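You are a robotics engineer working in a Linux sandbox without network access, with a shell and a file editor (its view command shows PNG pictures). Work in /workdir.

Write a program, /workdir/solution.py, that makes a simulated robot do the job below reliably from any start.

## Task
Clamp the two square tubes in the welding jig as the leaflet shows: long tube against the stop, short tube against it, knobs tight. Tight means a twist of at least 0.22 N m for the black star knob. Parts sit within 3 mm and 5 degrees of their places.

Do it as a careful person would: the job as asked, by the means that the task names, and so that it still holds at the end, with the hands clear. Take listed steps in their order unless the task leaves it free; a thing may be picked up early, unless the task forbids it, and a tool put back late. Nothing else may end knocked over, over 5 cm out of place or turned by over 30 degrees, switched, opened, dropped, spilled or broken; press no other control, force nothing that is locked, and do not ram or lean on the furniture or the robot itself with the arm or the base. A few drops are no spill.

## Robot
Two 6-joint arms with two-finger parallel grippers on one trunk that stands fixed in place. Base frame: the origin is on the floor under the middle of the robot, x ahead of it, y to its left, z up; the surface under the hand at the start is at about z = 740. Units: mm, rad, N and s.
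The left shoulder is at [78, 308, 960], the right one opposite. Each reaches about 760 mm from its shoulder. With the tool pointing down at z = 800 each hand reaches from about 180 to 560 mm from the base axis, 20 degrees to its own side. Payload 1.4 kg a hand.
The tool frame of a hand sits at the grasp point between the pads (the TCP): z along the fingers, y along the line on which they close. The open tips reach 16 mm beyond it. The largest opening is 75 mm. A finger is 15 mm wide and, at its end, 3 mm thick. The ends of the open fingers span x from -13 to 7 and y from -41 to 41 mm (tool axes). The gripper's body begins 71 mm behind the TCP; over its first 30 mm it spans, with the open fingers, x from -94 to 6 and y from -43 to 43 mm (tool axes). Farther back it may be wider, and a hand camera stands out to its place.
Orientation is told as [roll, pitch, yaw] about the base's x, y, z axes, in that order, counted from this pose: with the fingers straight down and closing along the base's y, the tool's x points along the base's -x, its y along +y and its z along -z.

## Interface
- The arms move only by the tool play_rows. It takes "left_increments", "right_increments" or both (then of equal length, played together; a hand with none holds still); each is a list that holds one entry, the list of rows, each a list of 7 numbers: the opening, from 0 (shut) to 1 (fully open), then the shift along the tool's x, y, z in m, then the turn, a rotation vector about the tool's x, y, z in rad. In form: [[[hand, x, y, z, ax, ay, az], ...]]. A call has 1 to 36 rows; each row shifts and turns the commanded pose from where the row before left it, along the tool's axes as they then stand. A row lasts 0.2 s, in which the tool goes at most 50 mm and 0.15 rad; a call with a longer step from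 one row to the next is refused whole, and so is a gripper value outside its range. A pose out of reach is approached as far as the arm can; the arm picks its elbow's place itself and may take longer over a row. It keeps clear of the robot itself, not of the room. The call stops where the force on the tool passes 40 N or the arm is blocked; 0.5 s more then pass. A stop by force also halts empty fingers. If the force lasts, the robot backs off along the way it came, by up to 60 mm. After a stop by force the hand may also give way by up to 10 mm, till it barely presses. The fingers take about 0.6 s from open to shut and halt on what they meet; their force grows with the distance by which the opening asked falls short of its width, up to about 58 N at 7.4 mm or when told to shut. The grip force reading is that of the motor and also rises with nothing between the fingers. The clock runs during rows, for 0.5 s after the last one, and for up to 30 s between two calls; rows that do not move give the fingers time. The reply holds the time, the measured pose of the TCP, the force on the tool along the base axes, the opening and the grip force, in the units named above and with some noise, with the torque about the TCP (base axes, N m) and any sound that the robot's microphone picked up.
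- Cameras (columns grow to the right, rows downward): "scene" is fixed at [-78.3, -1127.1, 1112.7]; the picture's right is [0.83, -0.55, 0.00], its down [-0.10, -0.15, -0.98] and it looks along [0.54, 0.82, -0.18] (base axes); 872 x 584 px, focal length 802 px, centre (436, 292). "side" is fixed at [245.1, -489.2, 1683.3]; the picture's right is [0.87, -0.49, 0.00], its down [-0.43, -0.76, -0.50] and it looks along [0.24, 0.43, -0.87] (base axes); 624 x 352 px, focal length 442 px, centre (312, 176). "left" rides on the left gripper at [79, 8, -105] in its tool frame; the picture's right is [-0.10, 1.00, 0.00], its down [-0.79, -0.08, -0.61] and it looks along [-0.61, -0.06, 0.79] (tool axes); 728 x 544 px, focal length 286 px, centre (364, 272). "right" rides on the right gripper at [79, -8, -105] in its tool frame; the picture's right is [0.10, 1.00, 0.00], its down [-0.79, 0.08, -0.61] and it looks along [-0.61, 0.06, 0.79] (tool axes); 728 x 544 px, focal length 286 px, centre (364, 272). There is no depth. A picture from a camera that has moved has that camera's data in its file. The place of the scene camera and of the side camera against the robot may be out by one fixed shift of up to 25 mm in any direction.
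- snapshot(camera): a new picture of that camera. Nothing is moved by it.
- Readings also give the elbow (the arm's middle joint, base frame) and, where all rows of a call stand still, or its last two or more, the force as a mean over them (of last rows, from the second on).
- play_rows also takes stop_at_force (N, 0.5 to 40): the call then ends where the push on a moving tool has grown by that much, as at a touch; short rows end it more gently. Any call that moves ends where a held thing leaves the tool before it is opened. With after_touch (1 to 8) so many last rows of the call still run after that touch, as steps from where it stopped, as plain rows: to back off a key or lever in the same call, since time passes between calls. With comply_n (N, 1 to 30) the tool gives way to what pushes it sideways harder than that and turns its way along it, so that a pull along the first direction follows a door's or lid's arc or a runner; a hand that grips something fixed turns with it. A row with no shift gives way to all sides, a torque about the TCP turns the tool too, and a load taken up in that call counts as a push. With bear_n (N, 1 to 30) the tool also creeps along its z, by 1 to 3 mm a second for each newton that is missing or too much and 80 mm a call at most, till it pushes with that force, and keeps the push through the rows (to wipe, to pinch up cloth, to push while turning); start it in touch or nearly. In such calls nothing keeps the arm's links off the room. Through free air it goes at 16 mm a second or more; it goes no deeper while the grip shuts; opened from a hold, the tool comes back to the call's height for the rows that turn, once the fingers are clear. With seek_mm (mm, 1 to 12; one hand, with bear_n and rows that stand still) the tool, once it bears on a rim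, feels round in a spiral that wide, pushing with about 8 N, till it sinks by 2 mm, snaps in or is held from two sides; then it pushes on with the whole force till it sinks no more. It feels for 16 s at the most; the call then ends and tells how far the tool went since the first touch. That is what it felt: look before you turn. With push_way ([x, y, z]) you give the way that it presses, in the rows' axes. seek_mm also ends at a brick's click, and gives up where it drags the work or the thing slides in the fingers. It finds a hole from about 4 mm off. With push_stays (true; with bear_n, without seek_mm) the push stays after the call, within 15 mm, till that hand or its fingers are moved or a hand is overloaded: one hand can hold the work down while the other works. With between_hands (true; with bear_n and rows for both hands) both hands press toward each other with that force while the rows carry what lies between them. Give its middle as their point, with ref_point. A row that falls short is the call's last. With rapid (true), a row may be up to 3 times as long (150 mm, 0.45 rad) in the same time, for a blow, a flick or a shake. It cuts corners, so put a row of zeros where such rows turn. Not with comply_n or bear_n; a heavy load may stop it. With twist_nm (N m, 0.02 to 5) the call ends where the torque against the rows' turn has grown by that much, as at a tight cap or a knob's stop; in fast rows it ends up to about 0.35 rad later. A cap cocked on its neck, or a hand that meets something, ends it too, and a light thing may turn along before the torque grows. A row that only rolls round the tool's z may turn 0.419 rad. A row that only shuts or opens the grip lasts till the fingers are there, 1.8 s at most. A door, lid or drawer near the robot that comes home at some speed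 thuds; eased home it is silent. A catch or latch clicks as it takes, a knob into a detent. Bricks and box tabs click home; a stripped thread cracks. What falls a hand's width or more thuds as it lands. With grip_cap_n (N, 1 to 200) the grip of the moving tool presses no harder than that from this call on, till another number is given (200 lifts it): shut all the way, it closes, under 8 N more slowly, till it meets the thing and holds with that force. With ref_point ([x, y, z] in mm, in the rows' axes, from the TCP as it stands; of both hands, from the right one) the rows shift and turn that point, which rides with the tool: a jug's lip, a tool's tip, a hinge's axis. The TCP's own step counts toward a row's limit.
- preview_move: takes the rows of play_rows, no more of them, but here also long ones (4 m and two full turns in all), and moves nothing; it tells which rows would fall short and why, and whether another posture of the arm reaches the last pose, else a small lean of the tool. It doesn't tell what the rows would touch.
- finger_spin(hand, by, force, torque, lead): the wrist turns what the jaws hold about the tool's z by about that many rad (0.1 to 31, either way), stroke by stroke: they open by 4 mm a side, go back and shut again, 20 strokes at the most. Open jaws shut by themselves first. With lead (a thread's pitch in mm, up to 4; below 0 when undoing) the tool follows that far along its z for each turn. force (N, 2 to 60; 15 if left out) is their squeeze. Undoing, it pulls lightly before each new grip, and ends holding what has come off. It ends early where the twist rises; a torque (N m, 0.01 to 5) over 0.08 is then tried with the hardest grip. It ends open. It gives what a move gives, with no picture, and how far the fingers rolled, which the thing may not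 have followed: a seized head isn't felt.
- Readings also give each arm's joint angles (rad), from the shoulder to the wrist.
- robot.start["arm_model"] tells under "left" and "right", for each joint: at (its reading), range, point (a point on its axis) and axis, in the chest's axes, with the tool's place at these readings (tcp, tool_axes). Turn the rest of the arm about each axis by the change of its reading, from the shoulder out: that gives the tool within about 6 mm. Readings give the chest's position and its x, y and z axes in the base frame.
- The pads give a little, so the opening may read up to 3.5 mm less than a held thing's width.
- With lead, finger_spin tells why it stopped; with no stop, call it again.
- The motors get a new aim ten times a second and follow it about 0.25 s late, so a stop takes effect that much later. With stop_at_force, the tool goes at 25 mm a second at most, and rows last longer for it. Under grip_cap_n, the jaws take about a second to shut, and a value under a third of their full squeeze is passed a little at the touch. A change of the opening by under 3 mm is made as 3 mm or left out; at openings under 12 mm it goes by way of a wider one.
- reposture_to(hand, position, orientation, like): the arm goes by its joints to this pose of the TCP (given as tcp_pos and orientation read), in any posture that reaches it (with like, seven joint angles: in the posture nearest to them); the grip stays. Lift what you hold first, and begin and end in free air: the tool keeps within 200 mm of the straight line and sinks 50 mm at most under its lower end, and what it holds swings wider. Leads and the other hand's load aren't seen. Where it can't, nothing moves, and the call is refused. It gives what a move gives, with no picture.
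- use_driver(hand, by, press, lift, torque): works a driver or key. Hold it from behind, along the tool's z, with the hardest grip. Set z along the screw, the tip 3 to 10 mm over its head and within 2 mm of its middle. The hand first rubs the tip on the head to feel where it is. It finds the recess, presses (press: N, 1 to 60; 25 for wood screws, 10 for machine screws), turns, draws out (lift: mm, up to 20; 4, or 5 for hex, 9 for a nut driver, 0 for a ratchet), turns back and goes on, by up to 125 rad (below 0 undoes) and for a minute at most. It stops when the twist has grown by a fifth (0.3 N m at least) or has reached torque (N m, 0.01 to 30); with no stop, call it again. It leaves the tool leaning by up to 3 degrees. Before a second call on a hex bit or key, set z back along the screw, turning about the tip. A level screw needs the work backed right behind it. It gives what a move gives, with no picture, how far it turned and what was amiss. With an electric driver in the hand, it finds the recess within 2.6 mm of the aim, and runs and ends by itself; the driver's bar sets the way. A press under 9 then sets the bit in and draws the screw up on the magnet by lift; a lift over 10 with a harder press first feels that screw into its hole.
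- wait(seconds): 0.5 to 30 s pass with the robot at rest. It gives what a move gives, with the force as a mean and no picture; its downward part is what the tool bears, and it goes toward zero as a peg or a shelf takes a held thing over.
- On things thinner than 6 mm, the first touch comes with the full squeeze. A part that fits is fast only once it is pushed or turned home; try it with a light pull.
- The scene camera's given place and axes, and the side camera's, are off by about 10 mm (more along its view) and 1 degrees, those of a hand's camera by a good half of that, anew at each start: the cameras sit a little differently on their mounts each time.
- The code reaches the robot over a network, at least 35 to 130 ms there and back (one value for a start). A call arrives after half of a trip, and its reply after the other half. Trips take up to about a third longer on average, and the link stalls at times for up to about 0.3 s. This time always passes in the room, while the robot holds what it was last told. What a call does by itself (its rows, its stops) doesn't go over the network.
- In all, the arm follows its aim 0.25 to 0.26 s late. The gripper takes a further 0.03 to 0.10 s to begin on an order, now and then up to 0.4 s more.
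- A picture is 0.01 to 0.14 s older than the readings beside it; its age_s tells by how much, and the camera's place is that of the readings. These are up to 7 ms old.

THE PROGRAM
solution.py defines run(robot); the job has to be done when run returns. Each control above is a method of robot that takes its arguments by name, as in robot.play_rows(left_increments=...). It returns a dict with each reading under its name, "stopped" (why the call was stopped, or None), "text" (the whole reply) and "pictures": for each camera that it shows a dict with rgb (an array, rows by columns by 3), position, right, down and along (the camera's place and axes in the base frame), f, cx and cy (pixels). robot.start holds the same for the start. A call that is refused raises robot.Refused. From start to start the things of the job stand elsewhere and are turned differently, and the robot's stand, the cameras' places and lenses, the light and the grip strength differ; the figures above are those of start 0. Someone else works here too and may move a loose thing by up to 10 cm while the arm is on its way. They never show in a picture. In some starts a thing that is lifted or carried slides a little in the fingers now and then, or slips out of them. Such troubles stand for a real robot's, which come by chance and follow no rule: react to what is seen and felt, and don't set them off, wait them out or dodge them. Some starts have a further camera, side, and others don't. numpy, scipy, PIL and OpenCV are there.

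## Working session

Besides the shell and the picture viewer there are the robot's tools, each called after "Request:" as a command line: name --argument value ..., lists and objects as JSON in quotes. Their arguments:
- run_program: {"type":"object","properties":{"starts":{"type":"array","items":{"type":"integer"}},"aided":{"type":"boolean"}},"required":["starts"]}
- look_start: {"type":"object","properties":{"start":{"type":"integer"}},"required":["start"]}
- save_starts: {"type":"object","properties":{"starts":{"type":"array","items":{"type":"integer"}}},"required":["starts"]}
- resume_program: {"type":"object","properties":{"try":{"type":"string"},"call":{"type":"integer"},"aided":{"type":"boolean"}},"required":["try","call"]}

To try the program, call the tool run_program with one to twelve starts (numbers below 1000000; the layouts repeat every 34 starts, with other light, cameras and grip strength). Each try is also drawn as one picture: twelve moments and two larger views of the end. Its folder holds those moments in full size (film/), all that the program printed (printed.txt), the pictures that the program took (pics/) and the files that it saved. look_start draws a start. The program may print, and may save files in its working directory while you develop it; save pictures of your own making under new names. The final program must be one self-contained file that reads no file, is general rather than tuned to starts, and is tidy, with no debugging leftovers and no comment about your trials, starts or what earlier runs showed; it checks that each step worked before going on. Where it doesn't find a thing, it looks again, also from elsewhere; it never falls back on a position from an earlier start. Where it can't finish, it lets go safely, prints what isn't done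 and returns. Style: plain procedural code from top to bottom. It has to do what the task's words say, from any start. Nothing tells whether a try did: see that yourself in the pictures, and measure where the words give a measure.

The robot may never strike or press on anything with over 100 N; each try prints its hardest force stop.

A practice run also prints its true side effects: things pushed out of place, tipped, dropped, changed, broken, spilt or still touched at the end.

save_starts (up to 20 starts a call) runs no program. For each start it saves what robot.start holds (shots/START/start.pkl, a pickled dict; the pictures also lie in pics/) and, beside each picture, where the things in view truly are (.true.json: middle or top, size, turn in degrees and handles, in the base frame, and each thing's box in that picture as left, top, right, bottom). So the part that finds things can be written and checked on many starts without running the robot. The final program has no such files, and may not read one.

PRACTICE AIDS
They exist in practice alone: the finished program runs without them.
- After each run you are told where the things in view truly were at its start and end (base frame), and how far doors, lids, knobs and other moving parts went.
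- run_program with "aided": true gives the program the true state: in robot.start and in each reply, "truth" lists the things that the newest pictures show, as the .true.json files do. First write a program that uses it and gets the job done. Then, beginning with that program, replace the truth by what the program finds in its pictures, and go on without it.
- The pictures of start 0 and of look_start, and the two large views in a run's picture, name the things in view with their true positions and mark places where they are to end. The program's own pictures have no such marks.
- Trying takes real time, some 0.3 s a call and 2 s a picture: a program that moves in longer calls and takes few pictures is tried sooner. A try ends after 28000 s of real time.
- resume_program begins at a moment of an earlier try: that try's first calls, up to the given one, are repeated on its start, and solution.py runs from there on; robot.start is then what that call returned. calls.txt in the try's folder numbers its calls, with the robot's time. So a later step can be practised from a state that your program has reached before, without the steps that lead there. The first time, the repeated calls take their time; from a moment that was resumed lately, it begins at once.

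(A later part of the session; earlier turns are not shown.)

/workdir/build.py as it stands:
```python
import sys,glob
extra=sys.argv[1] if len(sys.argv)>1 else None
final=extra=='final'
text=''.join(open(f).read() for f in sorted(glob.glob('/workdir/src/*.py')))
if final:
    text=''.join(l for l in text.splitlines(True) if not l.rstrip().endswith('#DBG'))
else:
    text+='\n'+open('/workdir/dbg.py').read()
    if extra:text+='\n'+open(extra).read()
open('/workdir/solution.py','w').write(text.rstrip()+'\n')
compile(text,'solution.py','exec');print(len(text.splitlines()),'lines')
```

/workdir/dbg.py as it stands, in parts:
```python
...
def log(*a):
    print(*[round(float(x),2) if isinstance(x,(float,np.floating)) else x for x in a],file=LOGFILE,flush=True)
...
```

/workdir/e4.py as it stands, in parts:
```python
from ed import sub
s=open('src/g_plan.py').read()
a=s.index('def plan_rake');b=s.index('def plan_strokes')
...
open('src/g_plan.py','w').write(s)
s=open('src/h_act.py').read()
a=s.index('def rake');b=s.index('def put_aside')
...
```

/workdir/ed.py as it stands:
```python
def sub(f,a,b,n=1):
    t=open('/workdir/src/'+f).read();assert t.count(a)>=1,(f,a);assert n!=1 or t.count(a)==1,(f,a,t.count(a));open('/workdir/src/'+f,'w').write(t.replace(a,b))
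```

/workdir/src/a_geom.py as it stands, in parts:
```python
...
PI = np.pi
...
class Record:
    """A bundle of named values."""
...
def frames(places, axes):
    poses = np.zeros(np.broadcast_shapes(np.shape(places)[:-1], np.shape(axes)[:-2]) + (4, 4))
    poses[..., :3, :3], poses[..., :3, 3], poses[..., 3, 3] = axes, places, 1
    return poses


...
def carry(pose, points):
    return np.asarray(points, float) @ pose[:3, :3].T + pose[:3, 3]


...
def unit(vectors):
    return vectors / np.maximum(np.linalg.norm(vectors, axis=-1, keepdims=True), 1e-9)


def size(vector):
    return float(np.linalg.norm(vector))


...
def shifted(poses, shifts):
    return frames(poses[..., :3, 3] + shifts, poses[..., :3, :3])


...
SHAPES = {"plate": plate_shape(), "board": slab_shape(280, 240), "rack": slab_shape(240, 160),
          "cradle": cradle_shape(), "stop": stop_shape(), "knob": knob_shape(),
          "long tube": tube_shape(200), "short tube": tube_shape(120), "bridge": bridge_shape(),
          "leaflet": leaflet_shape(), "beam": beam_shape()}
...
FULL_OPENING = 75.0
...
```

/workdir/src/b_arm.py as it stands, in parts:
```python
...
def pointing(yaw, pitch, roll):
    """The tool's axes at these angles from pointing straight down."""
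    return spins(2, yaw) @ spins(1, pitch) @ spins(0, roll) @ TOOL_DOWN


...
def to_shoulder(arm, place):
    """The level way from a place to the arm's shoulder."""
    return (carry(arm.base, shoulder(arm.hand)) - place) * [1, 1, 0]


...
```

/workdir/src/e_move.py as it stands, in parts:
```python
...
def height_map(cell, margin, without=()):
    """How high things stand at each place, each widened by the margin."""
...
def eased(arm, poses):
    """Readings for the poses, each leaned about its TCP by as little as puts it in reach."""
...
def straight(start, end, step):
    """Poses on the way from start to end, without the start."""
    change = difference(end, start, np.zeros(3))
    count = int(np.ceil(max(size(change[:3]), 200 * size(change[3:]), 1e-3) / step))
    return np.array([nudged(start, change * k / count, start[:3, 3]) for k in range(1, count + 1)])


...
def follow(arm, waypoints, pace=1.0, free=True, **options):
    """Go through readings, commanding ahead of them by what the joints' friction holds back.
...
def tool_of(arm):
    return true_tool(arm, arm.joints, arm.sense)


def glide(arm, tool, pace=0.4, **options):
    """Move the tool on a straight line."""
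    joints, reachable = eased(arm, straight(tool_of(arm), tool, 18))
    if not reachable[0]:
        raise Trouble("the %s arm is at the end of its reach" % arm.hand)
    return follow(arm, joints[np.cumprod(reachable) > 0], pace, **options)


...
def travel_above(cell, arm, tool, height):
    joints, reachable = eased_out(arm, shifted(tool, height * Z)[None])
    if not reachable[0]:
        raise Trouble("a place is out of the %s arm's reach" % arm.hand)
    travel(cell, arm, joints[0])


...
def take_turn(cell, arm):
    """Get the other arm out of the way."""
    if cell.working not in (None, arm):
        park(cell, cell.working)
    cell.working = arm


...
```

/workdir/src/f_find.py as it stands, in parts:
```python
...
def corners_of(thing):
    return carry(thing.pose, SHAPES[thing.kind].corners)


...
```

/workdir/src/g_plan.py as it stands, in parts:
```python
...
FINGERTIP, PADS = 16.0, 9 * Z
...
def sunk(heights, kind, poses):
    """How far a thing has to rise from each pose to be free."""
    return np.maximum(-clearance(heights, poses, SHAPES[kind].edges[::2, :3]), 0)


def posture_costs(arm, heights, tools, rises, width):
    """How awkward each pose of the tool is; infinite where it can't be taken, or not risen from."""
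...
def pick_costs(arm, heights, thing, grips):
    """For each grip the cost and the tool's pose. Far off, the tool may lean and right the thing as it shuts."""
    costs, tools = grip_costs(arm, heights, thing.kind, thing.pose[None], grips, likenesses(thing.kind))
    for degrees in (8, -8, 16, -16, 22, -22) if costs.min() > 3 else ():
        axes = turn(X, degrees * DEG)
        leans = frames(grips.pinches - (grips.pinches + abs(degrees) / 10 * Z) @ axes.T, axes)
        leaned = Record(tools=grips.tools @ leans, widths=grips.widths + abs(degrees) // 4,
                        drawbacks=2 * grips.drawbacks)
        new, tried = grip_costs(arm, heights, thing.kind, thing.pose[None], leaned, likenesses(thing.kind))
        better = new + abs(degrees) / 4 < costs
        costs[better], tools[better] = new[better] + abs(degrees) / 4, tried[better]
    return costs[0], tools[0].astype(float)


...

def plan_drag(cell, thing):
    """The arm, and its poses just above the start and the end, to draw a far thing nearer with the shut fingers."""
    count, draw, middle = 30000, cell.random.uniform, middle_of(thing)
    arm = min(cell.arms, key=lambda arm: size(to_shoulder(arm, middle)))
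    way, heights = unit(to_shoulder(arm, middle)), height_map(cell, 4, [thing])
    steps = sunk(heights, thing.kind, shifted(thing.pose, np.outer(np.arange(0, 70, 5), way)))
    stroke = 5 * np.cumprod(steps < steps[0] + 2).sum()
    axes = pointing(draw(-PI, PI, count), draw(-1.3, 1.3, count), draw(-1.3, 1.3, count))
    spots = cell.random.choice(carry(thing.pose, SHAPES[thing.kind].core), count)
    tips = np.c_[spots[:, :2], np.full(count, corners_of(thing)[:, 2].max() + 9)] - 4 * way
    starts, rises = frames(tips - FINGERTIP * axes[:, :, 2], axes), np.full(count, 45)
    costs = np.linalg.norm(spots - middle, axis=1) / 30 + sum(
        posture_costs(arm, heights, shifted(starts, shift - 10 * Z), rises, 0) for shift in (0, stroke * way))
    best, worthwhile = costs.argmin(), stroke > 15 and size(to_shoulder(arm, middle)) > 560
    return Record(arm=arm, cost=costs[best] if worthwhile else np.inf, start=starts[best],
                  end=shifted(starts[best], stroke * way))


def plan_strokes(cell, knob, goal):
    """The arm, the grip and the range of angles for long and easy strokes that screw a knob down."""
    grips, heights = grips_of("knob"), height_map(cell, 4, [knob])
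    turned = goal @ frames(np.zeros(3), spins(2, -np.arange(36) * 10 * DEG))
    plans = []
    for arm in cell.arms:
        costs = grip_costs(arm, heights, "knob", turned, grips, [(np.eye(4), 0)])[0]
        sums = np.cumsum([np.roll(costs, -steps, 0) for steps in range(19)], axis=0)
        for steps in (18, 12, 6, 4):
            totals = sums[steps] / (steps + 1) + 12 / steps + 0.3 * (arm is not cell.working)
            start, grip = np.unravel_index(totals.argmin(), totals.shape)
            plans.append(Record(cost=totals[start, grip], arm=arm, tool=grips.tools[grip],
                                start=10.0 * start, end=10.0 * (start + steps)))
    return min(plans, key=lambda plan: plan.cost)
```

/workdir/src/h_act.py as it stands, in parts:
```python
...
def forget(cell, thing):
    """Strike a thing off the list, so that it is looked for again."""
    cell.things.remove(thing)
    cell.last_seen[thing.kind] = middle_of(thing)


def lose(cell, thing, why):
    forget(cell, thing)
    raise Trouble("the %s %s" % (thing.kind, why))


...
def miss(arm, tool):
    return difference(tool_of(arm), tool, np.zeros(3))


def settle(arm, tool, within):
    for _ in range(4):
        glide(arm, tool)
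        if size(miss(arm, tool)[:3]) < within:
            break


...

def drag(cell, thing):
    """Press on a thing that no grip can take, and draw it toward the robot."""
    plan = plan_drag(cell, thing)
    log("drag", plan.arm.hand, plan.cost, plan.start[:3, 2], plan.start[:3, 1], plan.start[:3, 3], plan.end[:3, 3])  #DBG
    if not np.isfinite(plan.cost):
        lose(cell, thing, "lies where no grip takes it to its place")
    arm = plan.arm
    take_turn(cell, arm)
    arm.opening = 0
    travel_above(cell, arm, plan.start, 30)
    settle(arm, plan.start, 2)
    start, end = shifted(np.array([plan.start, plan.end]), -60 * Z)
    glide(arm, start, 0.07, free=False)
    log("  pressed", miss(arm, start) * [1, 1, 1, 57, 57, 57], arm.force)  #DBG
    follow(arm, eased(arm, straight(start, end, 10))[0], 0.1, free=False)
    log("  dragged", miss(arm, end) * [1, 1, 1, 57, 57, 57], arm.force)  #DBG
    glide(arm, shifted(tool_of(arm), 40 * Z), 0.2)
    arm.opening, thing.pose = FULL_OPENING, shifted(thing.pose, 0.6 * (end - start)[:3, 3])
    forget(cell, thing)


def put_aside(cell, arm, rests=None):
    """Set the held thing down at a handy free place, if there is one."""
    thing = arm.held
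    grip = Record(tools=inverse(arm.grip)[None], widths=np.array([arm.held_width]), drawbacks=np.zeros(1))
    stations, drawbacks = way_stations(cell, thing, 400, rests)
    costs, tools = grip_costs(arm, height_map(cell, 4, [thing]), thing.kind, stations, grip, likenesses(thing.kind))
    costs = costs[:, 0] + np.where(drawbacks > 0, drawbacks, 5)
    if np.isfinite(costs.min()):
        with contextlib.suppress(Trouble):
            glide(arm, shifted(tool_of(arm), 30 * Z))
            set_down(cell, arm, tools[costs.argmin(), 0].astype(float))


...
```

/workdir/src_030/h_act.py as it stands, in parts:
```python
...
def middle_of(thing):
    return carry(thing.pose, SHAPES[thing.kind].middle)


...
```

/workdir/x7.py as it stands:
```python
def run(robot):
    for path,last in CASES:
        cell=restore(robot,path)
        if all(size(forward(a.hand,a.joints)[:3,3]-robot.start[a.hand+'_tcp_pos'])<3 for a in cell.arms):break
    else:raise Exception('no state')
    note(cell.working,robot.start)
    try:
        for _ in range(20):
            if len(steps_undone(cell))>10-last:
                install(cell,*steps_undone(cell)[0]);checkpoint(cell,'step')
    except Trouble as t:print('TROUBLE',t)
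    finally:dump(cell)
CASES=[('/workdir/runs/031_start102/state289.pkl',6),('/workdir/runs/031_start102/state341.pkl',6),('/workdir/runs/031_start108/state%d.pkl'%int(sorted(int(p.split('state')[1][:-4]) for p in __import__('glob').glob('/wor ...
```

```bash
cd /workdir && python3 - <<'EOF'
from ed import sub
s=open('src/g_plan.py').read()
a=s.index('def plan_drag');b=s.index('def plan_strokes')
s=s[:a]+'''def plan_drag(cell, thing):
    """The arm, its pose just above a far thing, and the way and stroke by which the shut fingers can draw it in."""
    count, draw, middle = 30000, cell.random.uniform, middle_of(thing)
    arm = min(cell.arms, key=lambda arm: size(to_shoulder(arm, middle)))
    way, heights = unit(to_shoulder(arm, middle)), height_map(cell, 4, [thing])
    free = sunk(heights, thing.kind, shifted(thing.pose, np.outer(np.arange(5, 70, 5), way))) < 3
    stroke = 5 * np.cumprod(free).sum()
    axes = pointing(draw(-PI, PI, count), draw(-1.3, 1.3, count), draw(-1.3, 1.3, count))
    spots = cell.random.choice(carry(thing.pose, SHAPES[thing.kind].core), count)
    tips = np.c_[spots[:, :2], np.full(count, corners_of(thing)[:, 2].max() + 9)] - 6 * way
    tools, rises = frames(tips - FINGERTIP * axes[:, :, 2], axes), np.full(count, 45)
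    costs = np.linalg.norm(spots - middle, axis=1) / 30 + sum(
        posture_costs(arm, heights, shifted(tools, along * way - 15 * Z), rises, 0) for along in (0, stroke))
    cost = costs.min() if stroke >= 15 and size(to_shoulder(arm, middle)) > 560 else np.inf
    return Record(arm=arm, cost=cost, tool=tools[costs.argmin()], way=way, stroke=stroke)


'''+s[b:]
open('src/g_plan.py','w').write(s)
sub('g_plan.py','(8, -8, 16, -16, 22, -22)','(8, -8, 16, -16, 22, -22, 27, -27)')
s=open('src/h_act.py').read()
a=s.index('def drag');b=s.index('def put_aside')
s=s[:a]+'''def drag(cell, thing):
    """Press on a thing that no grip can take and draw it in. A stretched arm is soft, so the aim lies well below."""
    plan = plan_drag(cell, thing)
    log("drag", plan.arm.hand, plan.cost, plan.tool[:3, 2], plan.tool[:3, 1], plan.tool[:3, 3], plan.stroke)  #DBG
    if not np.isfinite(plan.cost):
        lose(cell, thing, "lies where no grip takes it to its place")
    arm = plan.arm
    take_turn(cell, arm)
    arm.opening = 0
    travel_above(cell, arm, plan.tool, 30)
    settle(arm, plan.tool, 2)
    start = shifted(plan.tool, 12 * plan.way - 60 * Z)
    glide(arm, start, 0.07, free=False)
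    log("  pressed", miss(arm, plan.tool) * [1, 1, 1, 57, 57, 57], arm.force)  #DBG
    follow(arm, eased(arm, straight(start, shifted(start, plan.stroke * plan.way), 10))[0], 0.1, free=False)
    log("  dragged", miss(arm, plan.tool) * [1, 1, 1, 57, 57, 57], arm.force)  #DBG
    glide(arm, shifted(tool_of(arm), 40 * Z), 0.2)
    arm.opening, thing.pose = FULL_OPENING, shifted(thing.pose, plan.stroke * plan.way)
    forget(cell, thing)


'''+s[b:]
open('src/h_act.py','w').write(s)
EOF
python3 lint.py; python3 build.py x7.py
```

```text
unused top ['run']
attrs never read {'gauge'}
2164 lines
```

Request:
resume_program --try "031_start102" --call 341

```text
start 102: the program ran to its end; ended at 873 s after 167 calls; force stops 0; side effects: none; picture: runs/034_start102/film.png
truly, at the start (base frame, mm): fixture plate middle [540.0, -20.0, 781.0], turned -90.0 degrees; blue tube cradle middle [446.0, 432.0, 760.0], turned 145.0 degrees; blue tube cradle middle [440.0, 200.0, 762.0], turned -90.0 degrees; blue tube cradle middle [520.0, 280.0, 762.0], turned -90.0 degrees; blue tube cradle middle [520.0, 200.0, 762.0], turned -90.0 degrees; orange end stop middle [754.0, 242.0, 765.0], turned -154.0 degrees; long square tube middle [714.0, -324.0, 752.0], turned 103.0 degrees; short square tube middle [559.0, -319.0, 770.0], turned -93.0 degrees; red clamp bridge middle [505.0, -282.0, 778.0], turned 81.0 degrees; black star knob middle [385.0, -284.0, 772.0], turned -124.0 degrees; black star knob middle [521.0, -415.0, 772.0], turned 81.0 degrees; tube board middle [514.0, -316.0, 749.0], turned -93.0 degrees; locator rack middle [520.0, 240.0, 749.0], turned -90.0 degrees
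truly, at the end (base frame, mm): fixture plate middle [540.0, -20.0, 781.0], turned -90.0 degrees; blue tube cradle middle [590.0, 30.0, 770.0], turned 90.0 degrees; blue tube cradle middle [490.0, -20.0, 770.0], turned 0.0 degrees; blue tube cradle middle [540.0, -20.0, 770.0], turned 180.0 degrees; blue tube cradle middle [590.0, -70.0, 770.0], turned -90.0 degrees; orange end stop middle [590.0, 80.0, 775.0], turned 159.0 degrees; long square tube middle [590.0, -31.0, 786.0], turned -89.0 degrees; short square tube middle [559.0, -319.0, 770.0], turned -93.0 degrees; red clamp bridge middle [505.0, -282.0, 778.0], turned 81.0 degrees; black star knob middle [385.0, -284.0, 772.0], turned -124.0 degrees; black star knob middle [521.0, -415.0, 772.0], turned 81.0 degrees; tube board middle [514.0, -316.0, 749.0], turned -93.0 degrees; leaflet middle [898.0, -17.0, 873.0], turned -86.0 degrees; locator rack middle [519.0, 240.0, 749.0], turned -90.0 degrees
```

```bash
cd /workdir && grep -v "plate\|in place\|cand\|refit" runs/034_start102/log.txt | cut -c1-200 | head -70
```

```text
long tube left inf direct 25 no 0 tilt [0. 0.] [ 221.93 -403.38  -12.91] 1.51
drag right 10.07 [ 0.77 -0.32 -0.55] [0.59 0.01 0.81] [ 211.99 -359.55   18.05] 65
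  pressed [  9.51   0.54 -14.64  -0.29  -6.97  -0.22] [-1.6  0.4  5.4]
  dragged [-48.75   9.72 -13.27  -0.44  -8.75  -0.8 ] [ 1.4 -0.3  3.2]
== checkpoint 457 stage t 752.2 771.7 views 54 MB 404 cpu 16.83
long tube left inf direct 25 no 0 tilt [0. 0.] [ 202.85 -401.12  -13.19] 1.15
drag right 6.63 [ 0.81  0.08 -0.59] [-0.5   0.63 -0.6 ] [ 191.17 -384.12   18.02] 45
  pressed [ 14.16  -0.4  -11.98  -1.64  -7.8    0.37] [ 0.4 -0.5  3.9]
  dragged [-25.85   5.07 -11.05  -2.01  -9.05   0.26] [3.4 1.1 2.2]
== checkpoint 472 stage t 752.2 806.3 views 58 MB 404 cpu 19.16
long tube right 14.55 direct 25 no 3 tilt [-41.79  12.81] [ 174.15 -402.01  -12.93] 0.99
  at grip [ 0.34 -0.45 -1.23 -0.04 -0.19 -0.18] [ 0.8 -0.7  0. ] slant 16.0
  closed [ 6.54 -0.06  3.01 -0.17 -0.98 -0.32] 24.1 [ 4.  -0.7  3.5] 58.2
  in hand None 0.76 91 [-5.82 -0.04 12.61 -0.03 -0.88  0.01] width 24.4
  seen at inf [-7.63  4.69 21.09 -1.    2.21 -0.32]
    over [0. 0. 0.] [-0.42 -1.02 22.74 -0.32  0.18  0.03]
    stage -9.0 [ 2.78  1.01 10.34  0.11 -0.56 -0.18] [-0.7  0.3 -1.1]
    stage -4.8 [ 2.6   1.43  9.44  0.33 -0.4  -0.08] [-0.7 -1.1 -0.2]
    stage -0.6 [ 2.33  2.22  8.09  0.79 -0.28  0.06] [ 0.  -0.9 -0.4]
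  seated after 1 8.09
shove right 1.87 [ 0.49  0.09 -0.87] [-0.17  0.98  0.  ]
  shoved [ 0.85  4.9   2.38 -1.24  0.14 -0.67] [-3.1 -2.6  0.7]
== checkpoint 508 step t 752.2 873.4 views 65 MB 404 cpu 22.77
```

```bash
cd /workdir && sed -i "s#^CASES=.*#CASES=[('/workdir/runs/031_start108/state105.pkl',5),('/workdir/runs/031_start106/state473.pkl',10)]#" x7.py && python3 build.py x7.py
```

```text
2164 lines
```

Request:
resume_program --try "031_start108" --call 105

```text
start 108: the program ran to its end; ended at 414 s after 157 calls; force stops 0; side effects: none; picture: runs/035_start108/film.png
truly, at the start (base frame, mm): fixture plate middle [540.0, 80.0, 781.0], turned -90.0 degrees; blue tube cradle middle [440.0, 380.0, 762.0], turned -90.0 degrees; blue tube cradle middle [471.0, 460.0, 751.0], turned -60.0 degrees; blue tube cradle middle [520.0, 380.0, 762.0], turned -90.0 degrees; blue tube cradle middle [520.0, 300.0, 762.0], turned -90.0 degrees; orange end stop middle [688.0, 393.0, 751.0], turned 88.0 degrees; long square tube middle [681.0, -228.0, 765.0], turned -26.0 degrees; short square tube middle [547.0, -225.0, 770.0], turned -94.0 degrees; red clamp bridge middle [494.0, -223.0, 778.0], turned -88.0 degrees; black star knob middle [428.0, -118.0, 772.0], turned 23.0 degrees; black star knob middle [392.0, -314.0, 772.0], turned 22.0 degrees; locator rack middle [520.0, 340.0, 749.0], turned -90.0 degrees; tube board middle [502.0, -222.0, 749.0], turned -94.0 degrees
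truly, at the end (base frame, mm): fixture plate middle [540.0, 80.0, 781.0], turned -90.0 degrees; blue tube cradle middle [540.0, 80.0, 770.0], turned 180.0 degrees; blue tube cradle middle [490.0, 80.0, 770.0], turned -179.0 degrees; blue tube cradle middle [590.0, 30.0, 770.0], turned -92.0 degrees; blue tube cradle middle [590.0, 130.0, 770.0], turned -91.0 degrees; orange end stop middle [590.0, 180.0, 775.0], turned -25.0 degrees; long square tube middle [681.0, -228.0, 765.0], turned -26.0 degrees; short square tube middle [547.0, -225.0, 770.0], turned -94.0 degrees; red clamp bridge middle [494.0, -223.0, 778.0], turned -88.0 degrees; black star knob middle [428.0, -118.0, 772.0], turned 23.0 degrees; black star knob middle [392.0, -314.0, 772.0], turned 22.0 degrees; locator rack middle [519.0, 340.0, 749.0], turned -90.0 degrees; leaflet middle [886.0, 126.0, 873.0], turned -103.0 degrees; tube board middle [502.0, -222.0, 749.0], turned -94.0 degrees
```

```bash
cd /workdir && grep "seen at\|over\|seated\|SETB\|left\|right\|stage" runs/035_start108/log.txt | cut -c1-120 | head -120
```

```text
cradle left 1.93 direct 22 no 1 tilt [-24.54  -0.16] [-19.59 220.56  -7.07] 0.57
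  seen at inf [-1.1   0.2  26.81 -0.03  0.81  0.95]
    over [0. 0. 0.] [-1.33  0.08 21.05  0.14  0.06  0.05]
    stage -9.0 [-0.2  -0.02 14.16  0.01 -0.1  -0.21] [-2.2  0.   2.3]
    stage -4.8 [-0.74  0.72 12.65  0.07 -0.07 -0.09] [-0.3  1.1 -0.1]
  seen at 12.65 [ 1.24 -0.03 12.78 -0.45 -1.6   0.16]
    over [-0.1 -0.1  0. ] [ 0.86 -0.93 22.2   0.02 -0.2  -0.23]
    stage -9.0 [ 1.87 -2.29 17.61 -0.25 -0.8  -0.06] [-0.5 -0.4  0.7]
  seen at 17.61 [ 2.4  -0.73 16.15 -0.69 -1.16  0.22]
    over [-1.31  0.21  0.  ] [ 0.88 -0.3  22.38 -0.2  -0.28  0.12]
    stage -9.0 [ 0.31  0.23 13.37  0.21 -0.16  0.08] [-1.4  1.  -2. ]
    stage -4.8 [ 0.71  1.05  8.4   0.21 -0.37  0.19] [ 1.   0.6 -0.1]
    stage -0.6 [ 0.29 -0.02  4.1   0.22 -0.3  -0.03] [ 0.  -0.7 -0.7]
    stage 3.6 [ 0.42  0.47  0.21  0.2  -0.29 -0.  ] [0.4 0.4 0.4]
    stage 7.8 [ 0.97  1.08  0.11  0.19 -0.31  0.1 ] [-0.9  0.   2.5]
  seated after 3 0.11
cradle left 2.36 direct 22 no 1 tilt [-32.63  -0.04] [-19.27 299.88  -7.07] 0.64
  seen at inf [ 0.58  0.16 26.19  0.7   0.31  0.68]
    over [0. 0. 0.] [ 1.68  0.63 22.72 -0.2  -0.24 -0.04]
    stage -9.0 [ 1.37  0.38 15.11 -0.11 -0.27  0.07] [-1.  -0.7  1.2]
  seen at 15.11 [ 1.66  0.66 15.67 -0.17 -0.15  0.3 ]
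    over [-0.2  -0.28  0.  ] [ 0.15  0.65 22.1  -0.14 -0.21  0.28]
    stage -9.0 [ 1.65 -0.81 15.34 -0.04 -0.65 -0.11] [-0.5  0.6  0.1]
  seen at 15.34 [ 2.99 -0.98 15.18 -0.44 -0.05 -0.36]
    over [-1.32  0.15  0.  ] [ 0.08  0.73 22.96  0.14  0.02  0.09]
    stage -9.0 [ 0.15 -0.93 14.13  0.05 -0.09 -0.09] [-3.3  1.8  2.5]
    stage -4.8 [ 0.65 -0.13 13.95  0.04 -0.21  0.02] [-3.3  0.7  2.2]
  seen at 13.95 [-0.27 -0.01 14.72  0.07 -1.24  0.31]
    over [-1.39  0.01  0.  ] [-0.15  0.22 22.45 -0.16  0.16 -0.04]
    stage -9.0 [ 1.38 -0.66 14.83  0.02 -0.14  0.02] [-1.9  0.5  1. ]
  seen at 14.83 [-0.19 -0.6  14.47 -0.02  0.87  1.37]
    over [-0.85  0.14  0.  ] [ 0.24 -1.31 20.24 -0.01  0.02 -0.01]
    stage -9.0 [ 1.34 -1.49 15.55 -0.09 -0.55  0.04] [-0.7  0.3  1.4]
  seen at 15.55 [ 1.75 -1.19 16.08 -0.86 -2.21  0.49]
    over [-0.76  0.45  0.  ] [-0.41 -0.69 22.33  0.13 -0.09 -0.01]
    stage -9.0 [ 1.8  -1.79 15.53 -0.19 -0.58 -0.04] [-0.3  0.4  0.3]
  seen at 15.53 [ 3.1  -3.17 17.06 -0.98 -3.5   0.07]
    over [-2.52  1.84  0.  ] [ 0.64  0.25 22.87 -0.22 -0.19 -0.08]
    stage -9.0 [ 1.87 -0.72 14.25 -0.29 -0.36  0.17] [-0.5 -0.2 -0.4]
    stage -4.8 [ 0.84 -1.54  6.49 -0.2  -0.13 -0.04] [ 0.4 -0.6 -0.4]
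    stage -0.6 [ 1.53 -1.    2.46 -0.32 -0.31  0.11] [-0.2 -0.6 -0.9]
    stage 3.6 [ 1.29 -1.88  0.35 -0.33 -0.47 -0.11] [-1.6 -0.5  1.5]
    stage 7.8 [ 1.28 -1.67  0.15 -0.34 -0.47 -0.12] [0.  0.5 2.7]
  seated after 7 0.15
cradle left 2.46 direct 22 no 1 tilt [-32.4   -0.48] [-99.28 299.78  -7.07] 0.63
  seen at inf [ 0.39  1.94 27.52  1.41 -0.64 -1.83]
    over [0. 0. 0.] [ 0.17 -0.58 21.13 -0.06  0.03 -0.28]
    stage -9.0 [ 1.49  1.46 10.7   0.11 -0.12  0.25] [ 3.6 -0.6 -1.1]
    stage -4.8 [ 0.22  1.12  0.48  0.11  0.01 -0.09] [-3.5 -0.7 -1.9]
    stage -0.6 [ 0.78  0.63  1.8   0.01 -0.06 -0.06] [-0.3  1.  -1.5]
    stage 3.6 [ 0.81 -0.   -0.12 -0.   -0.13  0.09] [-1.2  0.8  0.4]
    stage 7.8 [ 0.58 -0.56 -0.45 -0.01  0.04  0.06] [-2.1  0.7  1.7]
  seated after 1 -0.45
cradle left 2.74 direct 38 no 0 tilt [31.55 -0.79] [-66.62 375.42 -14.11] 91.55
  seen at inf [-4.26  3.41 22.82  0.48 -0.1  -0.  ]
    over [0. 0. 0.] [-1.78  1.56 18.9   0.29  0.64 -0.06]
    stage -9.0 [0.24 0.59 9.51 0.16 0.23 0.14] [-0.4 -0.2 -1. ]
    stage -4.8 [0.63 0.94 3.94 0.23 0.08 0.15] [-0.6  0.4 -1. ]
    stage -0.6 [ 0.37  0.92  0.97  0.24 -0.03  0.02] [-0.1  0.2 -0.9]
    stage 3.6 [ 0.6   0.75 -0.84  0.2  -0.1   0.08] [-2.5  0.6  2. ]
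    stage 7.8 [ 0.71  0.97 -1.24  0.41 -0.33  0.41] [-5.6  2.   5.7]
  seated after 1 -1.24
stop left 9.6 VIA 23 no 1 tilt [-42.66  -0.27] [138.89 312.82 -14.51] 89.34
    stage -3.0 [ 1.91  2.08  1.77  0.83 -0.35  0.04] [-0.4  0.2 -0.3]
    stage 2.0 [ 1.79  2.33 -0.4   0.69 -0.49  0.24] [-0.2  0.9  1.7]
    stage 7.0 [ 1.78  2.22 -0.62  0.71 -0.37  0.31] [-0.7  0.6  4. ]
== checkpoint 242 stage t 381.5 0 views 22 MB 198 cpu 27.12
stop left 2.46 direct 23 no 0 tilt [34.  0.] [-141.13   87.89  -14.5 ] 90.0
  seen at inf [-7.67  2.26 18.2   0.52  2.07  0.2 ]
    over [0. 0. 0.] [-2.28  1.14 17.84  0.14  0.86  0.07]
    stage -9.0 [ 0.5  -0.    7.96  0.05  0.13 -0.02] [ 0.5 -0.5 -1.5]
    stage -4.8 [ 0.37 -0.34  4.56  0.08  0.24 -0.02] [-0.3  0.5 -1.2]
    stage -0.6 [ 0.16  0.21  0.98 -0.19  0.19  0.24] [ 0.4  0.1 -1.4]
    stage 3.6 [ 0.68 -0.29 -0.71 -0.11 -0.24 -0.08] [-2.3  0.5  2.6]
    stage 7.8 [ 0.76  0.1  -1.1  -0.11 -0.24 -0.04] [-4.7  0.9  3.8]
  seated after 1 -1.1
```

```bash
cd /workdir && python3 build.py
```

```text
2150 lines
```

Request:
run_program --starts '[110,111,112,113,114,115,116,117,118,119]'

```text
start 110: the program ran to its end; ended at 650 s after 391 calls; force stops 0; side effects: none; picture: runs/036_start110/film.png
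truly, at the start (base frame, mm): fixture plate middle [390.0, 30.0, 781.0], turned -90.0 degrees; blue tube cradle middle [477.0, 431.0, 760.0], turned -11.0 degrees; blue tube cradle middle [207.0, 343.0, 760.0], turned 47.0 degrees; blue tube cradle middle [370.0, 330.0, 762.0], turned -90.0 degrees; blue tube cradle middle [370.0, 250.0, 762.0], turned -90.0 degrees; orange end stop middle [604.0, 296.0, 765.0], turned 174.0 degrees; long square tube middle [477.0, -259.0, 770.0], turned -65.0 degrees; short square tube middle [399.0, -252.0, 770.0], turned -84.0 degrees; red clamp bridge middle [334.0, -259.0, 778.0], turned -84.0 degrees; black star knob middle [233.0, -210.0, 772.0], turned -25.0 degrees; black star knob middle [300.0, -379.0, 772.0], turned -93.0 degrees; locator rack middle [370.0, 290.0, 749.0], turned -90.0 degrees; tube board middle [354.0, -257.0, 749.0], turned -84.0 degrees
truly, at the end (base frame, mm): fixture plate middle [390.0, 30.0, 781.0], turned -90.0 degrees; blue tube cradle middle [440.0, 80.0, 770.0], turned -90.0 degrees; blue tube cradle middle [390.0, 30.0, 770.0], turned -180.0 degrees; blue tube cradle middle [440.0, -19.0, 770.0], turned 90.0 degrees; blue tube cradle middle [405.0, 185.0, 751.0], turned -90.0 degrees; orange end stop middle [604.0, 296.0, 765.0], turned 174.0 degrees; long square tube middle [477.0, -259.0, 770.0], turned -65.0 degrees; short square tube middle [399.0, -252.0, 770.0], turned -84.0 degrees; red clamp bridge middle [334.0, -259.0, 778.0], turned -84.0 degrees; black star knob middle [233.0, -210.0, 772.0], turned -25.0 degrees; black star knob middle [300.0, -379.0, 772.0], turned -93.0 degrees; locator rack middle [369.0, 290.0, 749.0], turned -90.0 degrees; tube board middle [354.0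, -257.0, 749.0], turned -84.0 degrees
Trying again: the cradle slipped out of the fingers
Trying again: the cradle slipped out of the fingers
Trying again: the cradle lies where no grip takes it to its place
Trying again: the cradle lies where no grip takes it to its place
Trying again: the cradle lies where no grip takes it to its place
Trying again: the cradle lies where no grip takes it to its place
Trying again: the cradle lies where no grip takes it to its place
Trying again: the cradle lies where no grip takes it to its place
Trying again: the cradle lies where no grip takes it to its place
Trying again: the cradle lies where no grip takes it to its place
Trying again: the cradle lies where no grip takes it to its place
Trying again: the cradle lies where no grip takes it to its place
Trying again: the cradle lies where no grip takes it to its place
Trying again: the cradle lies where no grip takes it to its place
Stopped: the cradle does not get into its place
Not done: cradle, stop, long tube, short tube, bridge, knob, knob

start 111: the program ran to its end; ended at 1086 s after 500 calls; force stops 0; side effects: none; picture: runs/036_start111/film.png
truly, at the start (base frame, mm): fixture plate middle [440.0, 30.0, 781.0], turned -90.0 degrees; blue tube cradle middle [325.0, 465.0, 760.0], turned 73.0 degrees; blue tube cradle middle [305.0, -77.0, 760.0], turned 125.0 degrees; blue tube cradle middle [420.0, 330.0, 762.0], turned -90.0 degrees; blue tube cradle middle [420.0, 250.0, 762.0], turned -90.0 degrees; orange end stop middle [500.0, 290.0, 767.0], turned -90.0 degrees; long square tube middle [589.0, -274.0, 766.0], turned -153.0 degrees; short square tube middle [460.0, -258.0, 770.0], turned -93.0 degrees; red clamp bridge middle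 [395.0, -255.0, 778.0], turned -93.0 degrees; black star knob middle [280.0, -218.0, 772.0], turned -125.0 degrees; black star knob middle [411.0, -364.0, 772.0], turned 146.0 degrees; tube board middle [415.0, -256.0, 749.0], turned -93.0 degrees; locator rack middle [420.0, 290.0, 749.0], turned -90.0 degrees
truly, at the end (base frame, mm): fixture plate middle [440.0, 30.0, 781.0], turned -90.0 degrees; blue tube cradle middle [490.0, 80.0, 770.0], turned -90.0 degrees; blue tube cradle middle [490.0, -20.0, 770.0], turned 90.0 degrees; blue tube cradle middle [390.0, 30.0, 770.0], turned -180.0 degrees; blue tube cradle middle [440.0, 30.0, 770.0], turned 0.0 degrees; orange end stop middle [490.0, 130.0, 775.0], turned -87.0 degrees; long square tube middle [491.0, 19.0, 786.0], turned -90.0 degrees; short square tube middle [418.0, 30.0, 786.0], turned -180.0 degrees; red clamp bridge middle [416.0, 30.0, 786.0], turned -90.0 degrees; black star knob middle [415.0, -15.0, 821.0], turned -123.0 degrees; black star knob middle [415.0, 75.0, 821.0], turned 150.0 degrees; locator rack middle [419.0, 290.0, 749.0], turned -90.0 degrees; tube board middle [415.0, -256.0, 749.0], turned -93.0 degrees

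start 112: the program ran to its end; ended at 1150 s after 510 calls; force stops 0; side effects: none; picture: runs/036_start112/film.png
truly, at the start (base frame, mm): fixture plate middle [440.0, 80.0, 781.0], turned -90.0 degrees; blue tube cradle middle [280.0, 472.0, 760.0], turned 75.0 degrees; blue tube cradle middle [237.0, 392.0, 760.0], turned 107.0 degrees; blue tube cradle middle [420.0, 380.0, 762.0], turned -90.0 degrees; blue tube cradle middle [420.0, 300.0, 762.0], turned -90.0 degrees; orange end stop middle [590.0, 379.0, 751.0], turned -95.0 degrees; long square tube middle [568.0, -194.0, 766.0], turned 125.0 degrees; short square tube middle [450.0, -205.0, 770.0], turned -91.0 degrees; red clamp bridge middle [385.0, -203.0, 778.0], turned -91.0 degrees; black star knob middle [244.0, -149.0, 754.0], turned -129.0 degrees; black star knob middle [374.0, -313.0, 772.0], turned -162.0 degrees; tube board middle [405.0, -204.0, 749.0], turned -91.0 degrees; locator rack middle [420.0, 340.0, 749.0], turned -90.0 degrees
truly, at the end (base frame, mm): fixture plate middle [440.0, 80.0, 781.0], turned -90.0 degrees; blue tube cradle middle [490.0, 130.0, 770.0], turned -90.0 degrees; blue tube cradle middle [390.0, 80.0, 770.0], turned 0.0 degrees; blue tube cradle middle [490.0, 30.0, 770.0], turned 90.0 degrees; blue tube cradle middle [440.0, 80.0, 770.0], turned -180.0 degrees; orange end stop middle [490.0, 180.0, 775.0], turned 131.0 degrees; long square tube middle [491.0, 69.0, 786.0], turned 90.0 degrees; short square tube middle [418.0, 80.0, 786.0], turned -179.0 degrees; red clamp bridge middle [415.0, 81.0, 786.0], turned -90.0 degrees; black star knob middle [415.0, 35.0, 821.0], turned 10.0 degrees; black star knob middle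 [415.0, 125.0, 821.0], turned 147.0 degrees; locator rack middle [420.0, 340.0, 749.0], turned -90.0 degrees; tube board middle [405.0, -204.0, 749.0], turned -91.0 degrees

start 113: the program ran to its end; ended at 1249 s after 585 calls; force stops 0; side effects: none; picture: runs/036_start113/film.png
truly, at the start (base frame, mm): fixture plate middle [540.0, 130.0, 781.0], turned -90.0 degrees; blue tube cradle middle [425.0, 543.0, 760.0], turned -104.0 degrees; blue tube cradle middle [344.0, 466.0, 760.0], turned -86.0 degrees; blue tube cradle middle [520.0, 430.0, 762.0], turned -90.0 degrees; blue tube cradle middle [520.0, 350.0, 762.0], turned -90.0 degrees; orange end stop middle [600.0, 390.0, 767.0], turned -90.0 degrees; long square tube middle [616.0, -176.0, 770.0], turned -91.0 degrees; short square tube middle [551.0, -174.0, 770.0], turned -91.0 degrees; red clamp bridge middle [492.0, -125.0, 778.0], turned -75.0 degrees; black star knob middle [385.0, -96.0, 772.0], turned -50.0 degrees; black star knob middle [384.0, -201.0, 772.0], turned -119.0 degrees; locator rack middle [520.0, 390.0, 749.0], turned -90.0 degrees; tube board middle [506.0, -173.0, 749.0], turned -91.0 degrees
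truly, at the end (base frame, mm): fixture plate middle [540.0, 130.0, 781.0], turned -90.0 degrees; blue tube cradle middle [590.0, 180.0, 770.0], turned -89.0 degrees; blue tube cradle middle [540.0, 130.0, 770.0], turned 179.0 degrees; blue tube cradle middle [490.0, 131.0, 770.0], turned 179.0 degrees; blue tube cradle middle [590.0, 80.0, 770.0], turned -89.0 degrees; orange end stop middle [590.0, 231.0, 775.0], turned -101.0 degrees; long square tube middle [590.0, 119.0, 786.0], turned -90.0 degrees; short square tube middle [518.0, 131.0, 786.0], turned 179.0 degrees; red clamp bridge middle [515.0, 130.0, 786.0], turned -90.0 degrees; black star knob middle [515.0, 175.0, 821.0], turned -34.0 degrees; black star knob middle [515.0, 85.0, 821.0], turned -108.0 degrees; locator rack middle [519.0, 390.0, 749.0], turned -90.0 degrees
Trying again: the short tube is no longer where it was

start 114: the program ran to its end; ended at 1204 s after 559 calls; force stops 0; side effects: none; picture: runs/036_start114/film.png
truly, at the start (base frame, mm): fixture plate middle [540.0, 80.0, 781.0], turned -90.0 degrees; blue tube cradle middle [349.0, 421.0, 760.0], turned 106.0 degrees; blue tube cradle middle [606.0, 458.0, 760.0], turned 18.0 degrees; blue tube cradle middle [520.0, 380.0, 762.0], turned -90.0 degrees; blue tube cradle middle [520.0, 300.0, 762.0], turned -90.0 degrees; orange end stop middle [600.0, 340.0, 767.0], turned -90.0 degrees; long square tube middle [627.0, -204.0, 770.0], turned -92.0 degrees; short square tube middle [562.0, -201.0, 770.0], turned -92.0 degrees; red clamp bridge middle [497.0, -199.0, 778.0], turned -92.0 degrees; black star knob middle [398.0, -119.0, 772.0], turned -109.0 degrees; black star knob middle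 [334.0, -241.0, 754.0], turned 90.0 degrees; locator rack middle [520.0, 340.0, 749.0], turned -90.0 degrees; tube board middle [517.0, -200.0, 749.0], turned -92.0 degrees
truly, at the end (base frame, mm): fixture plate middle [540.0, 80.0, 781.0], turned -90.0 degrees; blue tube cradle middle [590.0, 130.0, 770.0], turned 90.0 degrees; blue tube cradle middle [490.0, 80.0, 770.0], turned -1.0 degrees; blue tube cradle middle [540.0, 80.0, 770.0], turned 180.0 degrees; blue tube cradle middle [590.0, 30.0, 770.0], turned -90.0 degrees; orange end stop middle [590.0, 180.0, 775.0], turned -106.0 degrees; long square tube middle [591.0, 69.0, 786.0], turned -90.0 degrees; short square tube middle [518.0, 80.0, 786.0], turned 180.0 degrees; red clamp bridge middle [516.0, 81.0, 786.0], turned -90.0 degrees; black star knob middle [515.0, 125.0, 821.0], turned -105.0 degrees; black star knob middle [515.0, 35.0, 821.0], turned 134.0 degrees; locator rack middle [520.0, 340.0, 749.0], turned -90.0 degrees
Trying again: the short tube is no longer where it was

start 115: the program ran to its end; ended at 1166 s after 541 calls; force stops 0; side effects: none; picture: runs/036_start115/film.png
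truly, at the start (base frame, mm): fixture plate middle [440.0, 30.0, 781.0], turned -90.0 degrees; blue tube cradle middle [490.0, 408.0, 760.0], turned -2.0 degrees; blue tube cradle middle [330.0, 423.0, 760.0], turned 169.0 degrees; blue tube cradle middle [420.0, 330.0, 762.0], turned -90.0 degrees; blue tube cradle middle [420.0, 250.0, 762.0], turned -90.0 degrees; orange end stop middle [500.0, 290.0, 767.0], turned -90.0 degrees; long square tube middle [577.0, -228.0, 765.0], turned 130.0 degrees; short square tube middle [448.0, -261.0, 770.0], turned -88.0 degrees; red clamp bridge middle [377.0, -272.0, 778.0], turned 108.0 degrees; black star knob middle [266.0, -210.0, 772.0], turned 123.0 degrees; black star knob middle [337.0, -399.0, 756.0], turned 138.0 degrees; tube board middle [403.0, -263.0, 749.0], turned -88.0 degrees; locator rack middle [420.0, 290.0, 749.0], turned -90.0 degrees
truly, at the end (base frame, mm): fixture plate middle [440.0, 30.0, 781.0], turned -90.0 degrees; blue tube cradle middle [490.0, 81.0, 770.0], turned -90.0 degrees; blue tube cradle middle [440.0, 30.0, 770.0], turned -180.0 degrees; blue tube cradle middle [390.0, 30.0, 770.0], turned -179.0 degrees; blue tube cradle middle [490.0, -19.0, 770.0], turned -90.0 degrees; orange end stop middle [490.0, 131.0, 775.0], turned -108.0 degrees; long square tube middle [491.0, 19.0, 786.0], turned -90.0 degrees; short square tube middle [417.0, 30.0, 786.0], turned -179.0 degrees; red clamp bridge middle [416.0, 30.0, 786.0], turned -90.0 degrees; black star knob middle [415.0, 75.0, 821.0], turned -17.0 degrees; black star knob middle [415.0, -15.0, 821.0], turned 161.0 degrees; tube board middle [403.0, -263.0, 749.0], turned -88.0 degrees; locator rack middle [420.0,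 290.0, 749.0], turned -90.0 degrees
Trying again: the short tube slipped out of the fingers

start 116: the program ran to its end; ended at 1474 s after 791 calls; force stops 0; side effects: none; picture: runs/036_start116/film.png
truly, at the start (base frame, mm): fixture plate middle [540.0, 80.0, 781.0], turned -90.0 degrees; blue tube cradle middle [585.0, 463.0, 760.0], turned 62.0 degrees; blue tube cradle middle [356.0, 447.0, 760.0], turned 10.0 degrees; blue tube cradle middle [520.0, 380.0, 762.0], turned -90.0 degrees; blue tube cradle middle [520.0, 300.0, 762.0], turned -90.0 degrees; orange end stop middle [600.0, 340.0, 767.0], turned -90.0 degrees; long square tube middle [586.0, -205.0, 770.0], turned -89.0 degrees; short square tube middle [526.0, -236.0, 770.0], turned -104.0 degrees; red clamp bridge middle [463.0, -249.0, 778.0], turned 82.0 degrees; black star knob middle [415.0, -116.0, 772.0], turned 35.0 degrees; black star knob middle [307.0, -285.0, 757.0], turned -93.0 degrees; tube board middle [476.0, -206.0, 749.0], turned -89.0 degrees; locator rack middle [520.0, 340.0, 749.0], turned -90.0 degrees
truly, at the end (base frame, mm): fixture plate middle [540.0, 80.0, 781.0], turned -90.0 degrees; blue tube cradle middle [590.0, 30.0, 770.0], turned 90.0 degrees; blue tube cradle middle [590.0, 130.0, 770.0], turned -90.0 degrees; blue tube cradle middle [540.0, 80.0, 770.0], turned 180.0 degrees; blue tube cradle middle [490.0, 80.0, 770.0], turned 179.0 degrees; orange end stop middle [590.0, 181.0, 775.0], turned -105.0 degrees; long square tube middle [590.0, 69.0, 786.0], turned -90.0 degrees; short square tube middle [517.0, 80.0, 786.0], turned 179.0 degrees; red clamp bridge middle [516.0, 81.0, 786.0], turned 90.0 degrees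; black star knob middle [515.0, 125.0, 821.0], turned 26.0 degrees; black star knob middle [307.0, -285.0, 757.0], turned -93.0 degrees; locator rack middle [519.0, 340.0, 749.0], turned -90.0 degrees; tube board middle [476.0, -206.0, 749.0], turned -89.0 degrees
Stopped: the knob is not to be found
Not done: knob

start 117: the program ran to its end; ended at 1827 s after 979 calls; force stops 0; side effects: none; picture: runs/036_start117/film.png
truly, at the start (base frame, mm): fixture plate middle [540.0, 180.0, 781.0], turned -90.0 degrees; blue tube cradle middle [366.0, 539.0, 760.0], turned 76.0 degrees; blue tube cradle middle [466.0, 600.0, 760.0], turned 35.0 degrees; blue tube cradle middle [520.0, 480.0, 762.0], turned -90.0 degrees; blue tube cradle middle [520.0, 400.0, 762.0], turned -90.0 degrees; orange end stop middle [600.0, 440.0, 767.0], turned -90.0 degrees; long square tube middle [620.0, -115.0, 770.0], turned -90.0 degrees; short square tube middle [555.0, -115.0, 770.0], turned -90.0 degrees; red clamp bridge middle [483.0, -152.0, 778.0], turned -70.0 degrees; black star knob middle [374.0, -86.0, 772.0], turned -7.0 degrees; black star knob middle [377.0, -148.0, 772.0], turned 114.0 degrees; locator rack middle [520.0, 440.0, 749.0], turned -90.0 degrees; tube board middle [510.0, -115.0, 749.0], turned -90.0 degrees
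truly, at the end (base frame, mm): fixture plate middle [540.0, 180.0, 781.0], turned -90.0 degrees; blue tube cradle middle [591.0, 230.0, 770.0], turned 90.0 degrees; blue tube cradle middle [541.0, 180.0, 770.0], turned 0.0 degrees; blue tube cradle middle [490.0, 180.0, 770.0], turned 180.0 degrees; blue tube cradle middle [591.0, 130.0, 770.0], turned -90.0 degrees; orange end stop middle [591.0, 280.0, 775.0], turned -101.0 degrees; long square tube middle [591.0, 169.0, 786.0], turned -90.0 degrees; short square tube middle [518.0, 180.0, 786.0], turned 180.0 degrees; red clamp bridge middle [516.0, 179.0, 786.0], turned -90.0 degrees; black star knob middle [515.0, 225.0, 821.0], turned 30.0 degrees; black star knob middle [515.0, 135.0, 821.0], turned 145.0 degrees; locator rack middle [520.0, 439.0, 749.0], turned -91.0 degrees
Trying again: the long tube doesn't go into its place
Trying again: the long tube doesn't go into its place

start 118: the program ran to its end; ended at 1383 s after 706 calls; force stops 1, the hardest at 40 N; side effects: none; picture: runs/036_start118/film.png
truly, at the start (base frame, mm): fixture plate middle [440.0, 130.0, 781.0], turned -90.0 degrees; blue tube cradle middle [625.0, 442.0, 760.0], turned -114.0 degrees; blue tube cradle middle [253.0, 477.0, 760.0], turned -139.0 degrees; blue tube cradle middle [420.0, 430.0, 762.0], turned -90.0 degrees; blue tube cradle middle [420.0, 350.0, 762.0], turned -90.0 degrees; orange end stop middle [500.0, 390.0, 767.0], turned -90.0 degrees; long square tube middle [524.0, -177.0, 770.0], turned -92.0 degrees; short square tube middle [459.0, -176.0, 770.0], turned -92.0 degrees; red clamp bridge middle [410.0, -182.0, 778.0], turned 93.0 degrees; black star knob middle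 [233.0, -131.0, 754.0], turned -43.0 degrees; black star knob middle [297.0, -308.0, 755.0], turned 168.0 degrees; locator rack middle [420.0, 390.0, 749.0], turned -90.0 degrees; tube board middle [414.0, -174.0, 749.0], turned -92.0 degrees
truly, at the end (base frame, mm): fixture plate middle [440.0, 130.0, 781.0], turned -90.0 degrees; blue tube cradle middle [390.0, 130.0, 770.0], turned -178.0 degrees; blue tube cradle middle [440.0, 130.0, 770.0], turned -180.0 degrees; blue tube cradle middle [491.0, 181.0, 770.0], turned 90.0 degrees; blue tube cradle middle [490.0, 81.0, 770.0], turned 90.0 degrees; orange end stop middle [490.0, 231.0, 775.0], turned -119.0 degrees; long square tube middle [491.0, 119.0, 786.0], turned -90.0 degrees; short square tube middle [417.0, 130.0, 786.0], turned -179.0 degrees; red clamp bridge middle [415.0, 131.0, 786.0], turned 90.0 degrees; black star knob middle [415.0, 175.0, 821.0], turned -1.0 degrees; black star knob middle [415.0, 85.0, 821.0], turned -91.0 degrees; locator rack middle [420.0, 390.0, 749.0], turned -90.0 degrees; tube board middle [414.0, -174.0, 749.0], turned -92.0 degrees
Trying again: the short tube slipped out of the fingers
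Trying again: the bridge sits oddly in the fingers
Trying again: the bridge is no longer where it was

start 119: the program ran to its end; ended at 1098 s after 499 calls; force stops 0; side effects: none; picture: runs/036_start119/film.png
truly, at the start (base frame, mm): fixture plate middle [390.0, 130.0, 781.0], turned -90.0 degrees; blue tube cradle middle [188.0, 514.0, 760.0], turned 142.0 degrees; blue tube cradle middle [279.0, 497.0, 757.0], turned 167.0 degrees; blue tube cradle middle [370.0, 430.0, 762.0], turned -90.0 degrees; blue tube cradle middle [370.0, 350.0, 762.0], turned -90.0 degrees; orange end stop middle [441.0, 528.0, 765.0], turned -31.0 degrees; long square tube middle [544.0, -171.0, 764.0], turned 131.0 degrees; short square tube middle [405.0, -153.0, 770.0], turned -94.0 degrees; red clamp bridge middle [340.0, -149.0, 778.0], turned -94.0 degrees; black star knob middle [285.0, -92.0, 772.0], turned -154.0 degrees; black star knob middle [364.0, -260.0, 772.0], turned -150.0 degrees; tube board middle [360.0, -150.0, 749.0], turned -94.0 degrees; locator rack middle [370.0, 390.0, 749.0], turned -90.0 degrees
truly, at the end (base frame, mm): fixture plate middle [390.0, 130.0, 781.0], turned -90.0 degrees; blue tube cradle middle [440.0, 181.0, 770.0], turned -90.0 degrees; blue tube cradle middle [340.0, 130.0, 770.0], turned 0.0 degrees; blue tube cradle middle [440.0, 81.0, 770.0], turned 90.0 degrees; blue tube cradle middle [390.0, 130.0, 770.0], turned 180.0 degrees; orange end stop middle [440.0, 231.0, 775.0], turned -134.0 degrees; long square tube middle [440.0, 119.0, 786.0], turned 90.0 degrees; short square tube middle [368.0, 131.0, 786.0], turned 0.0 degrees; red clamp bridge middle [364.0, 129.0, 786.0], turned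 -90.0 degrees; black star knob middle [365.0, 175.0, 821.0], turned -109.0 degrees; black star knob middle [365.0, 85.0, 821.0], turned -93.0 degrees; locator rack middle [370.0, 390.0, 749.0], turned -90.0 degrees; tube board middle [360.0, -150.0, 749.0], turned -94.0 degrees
```

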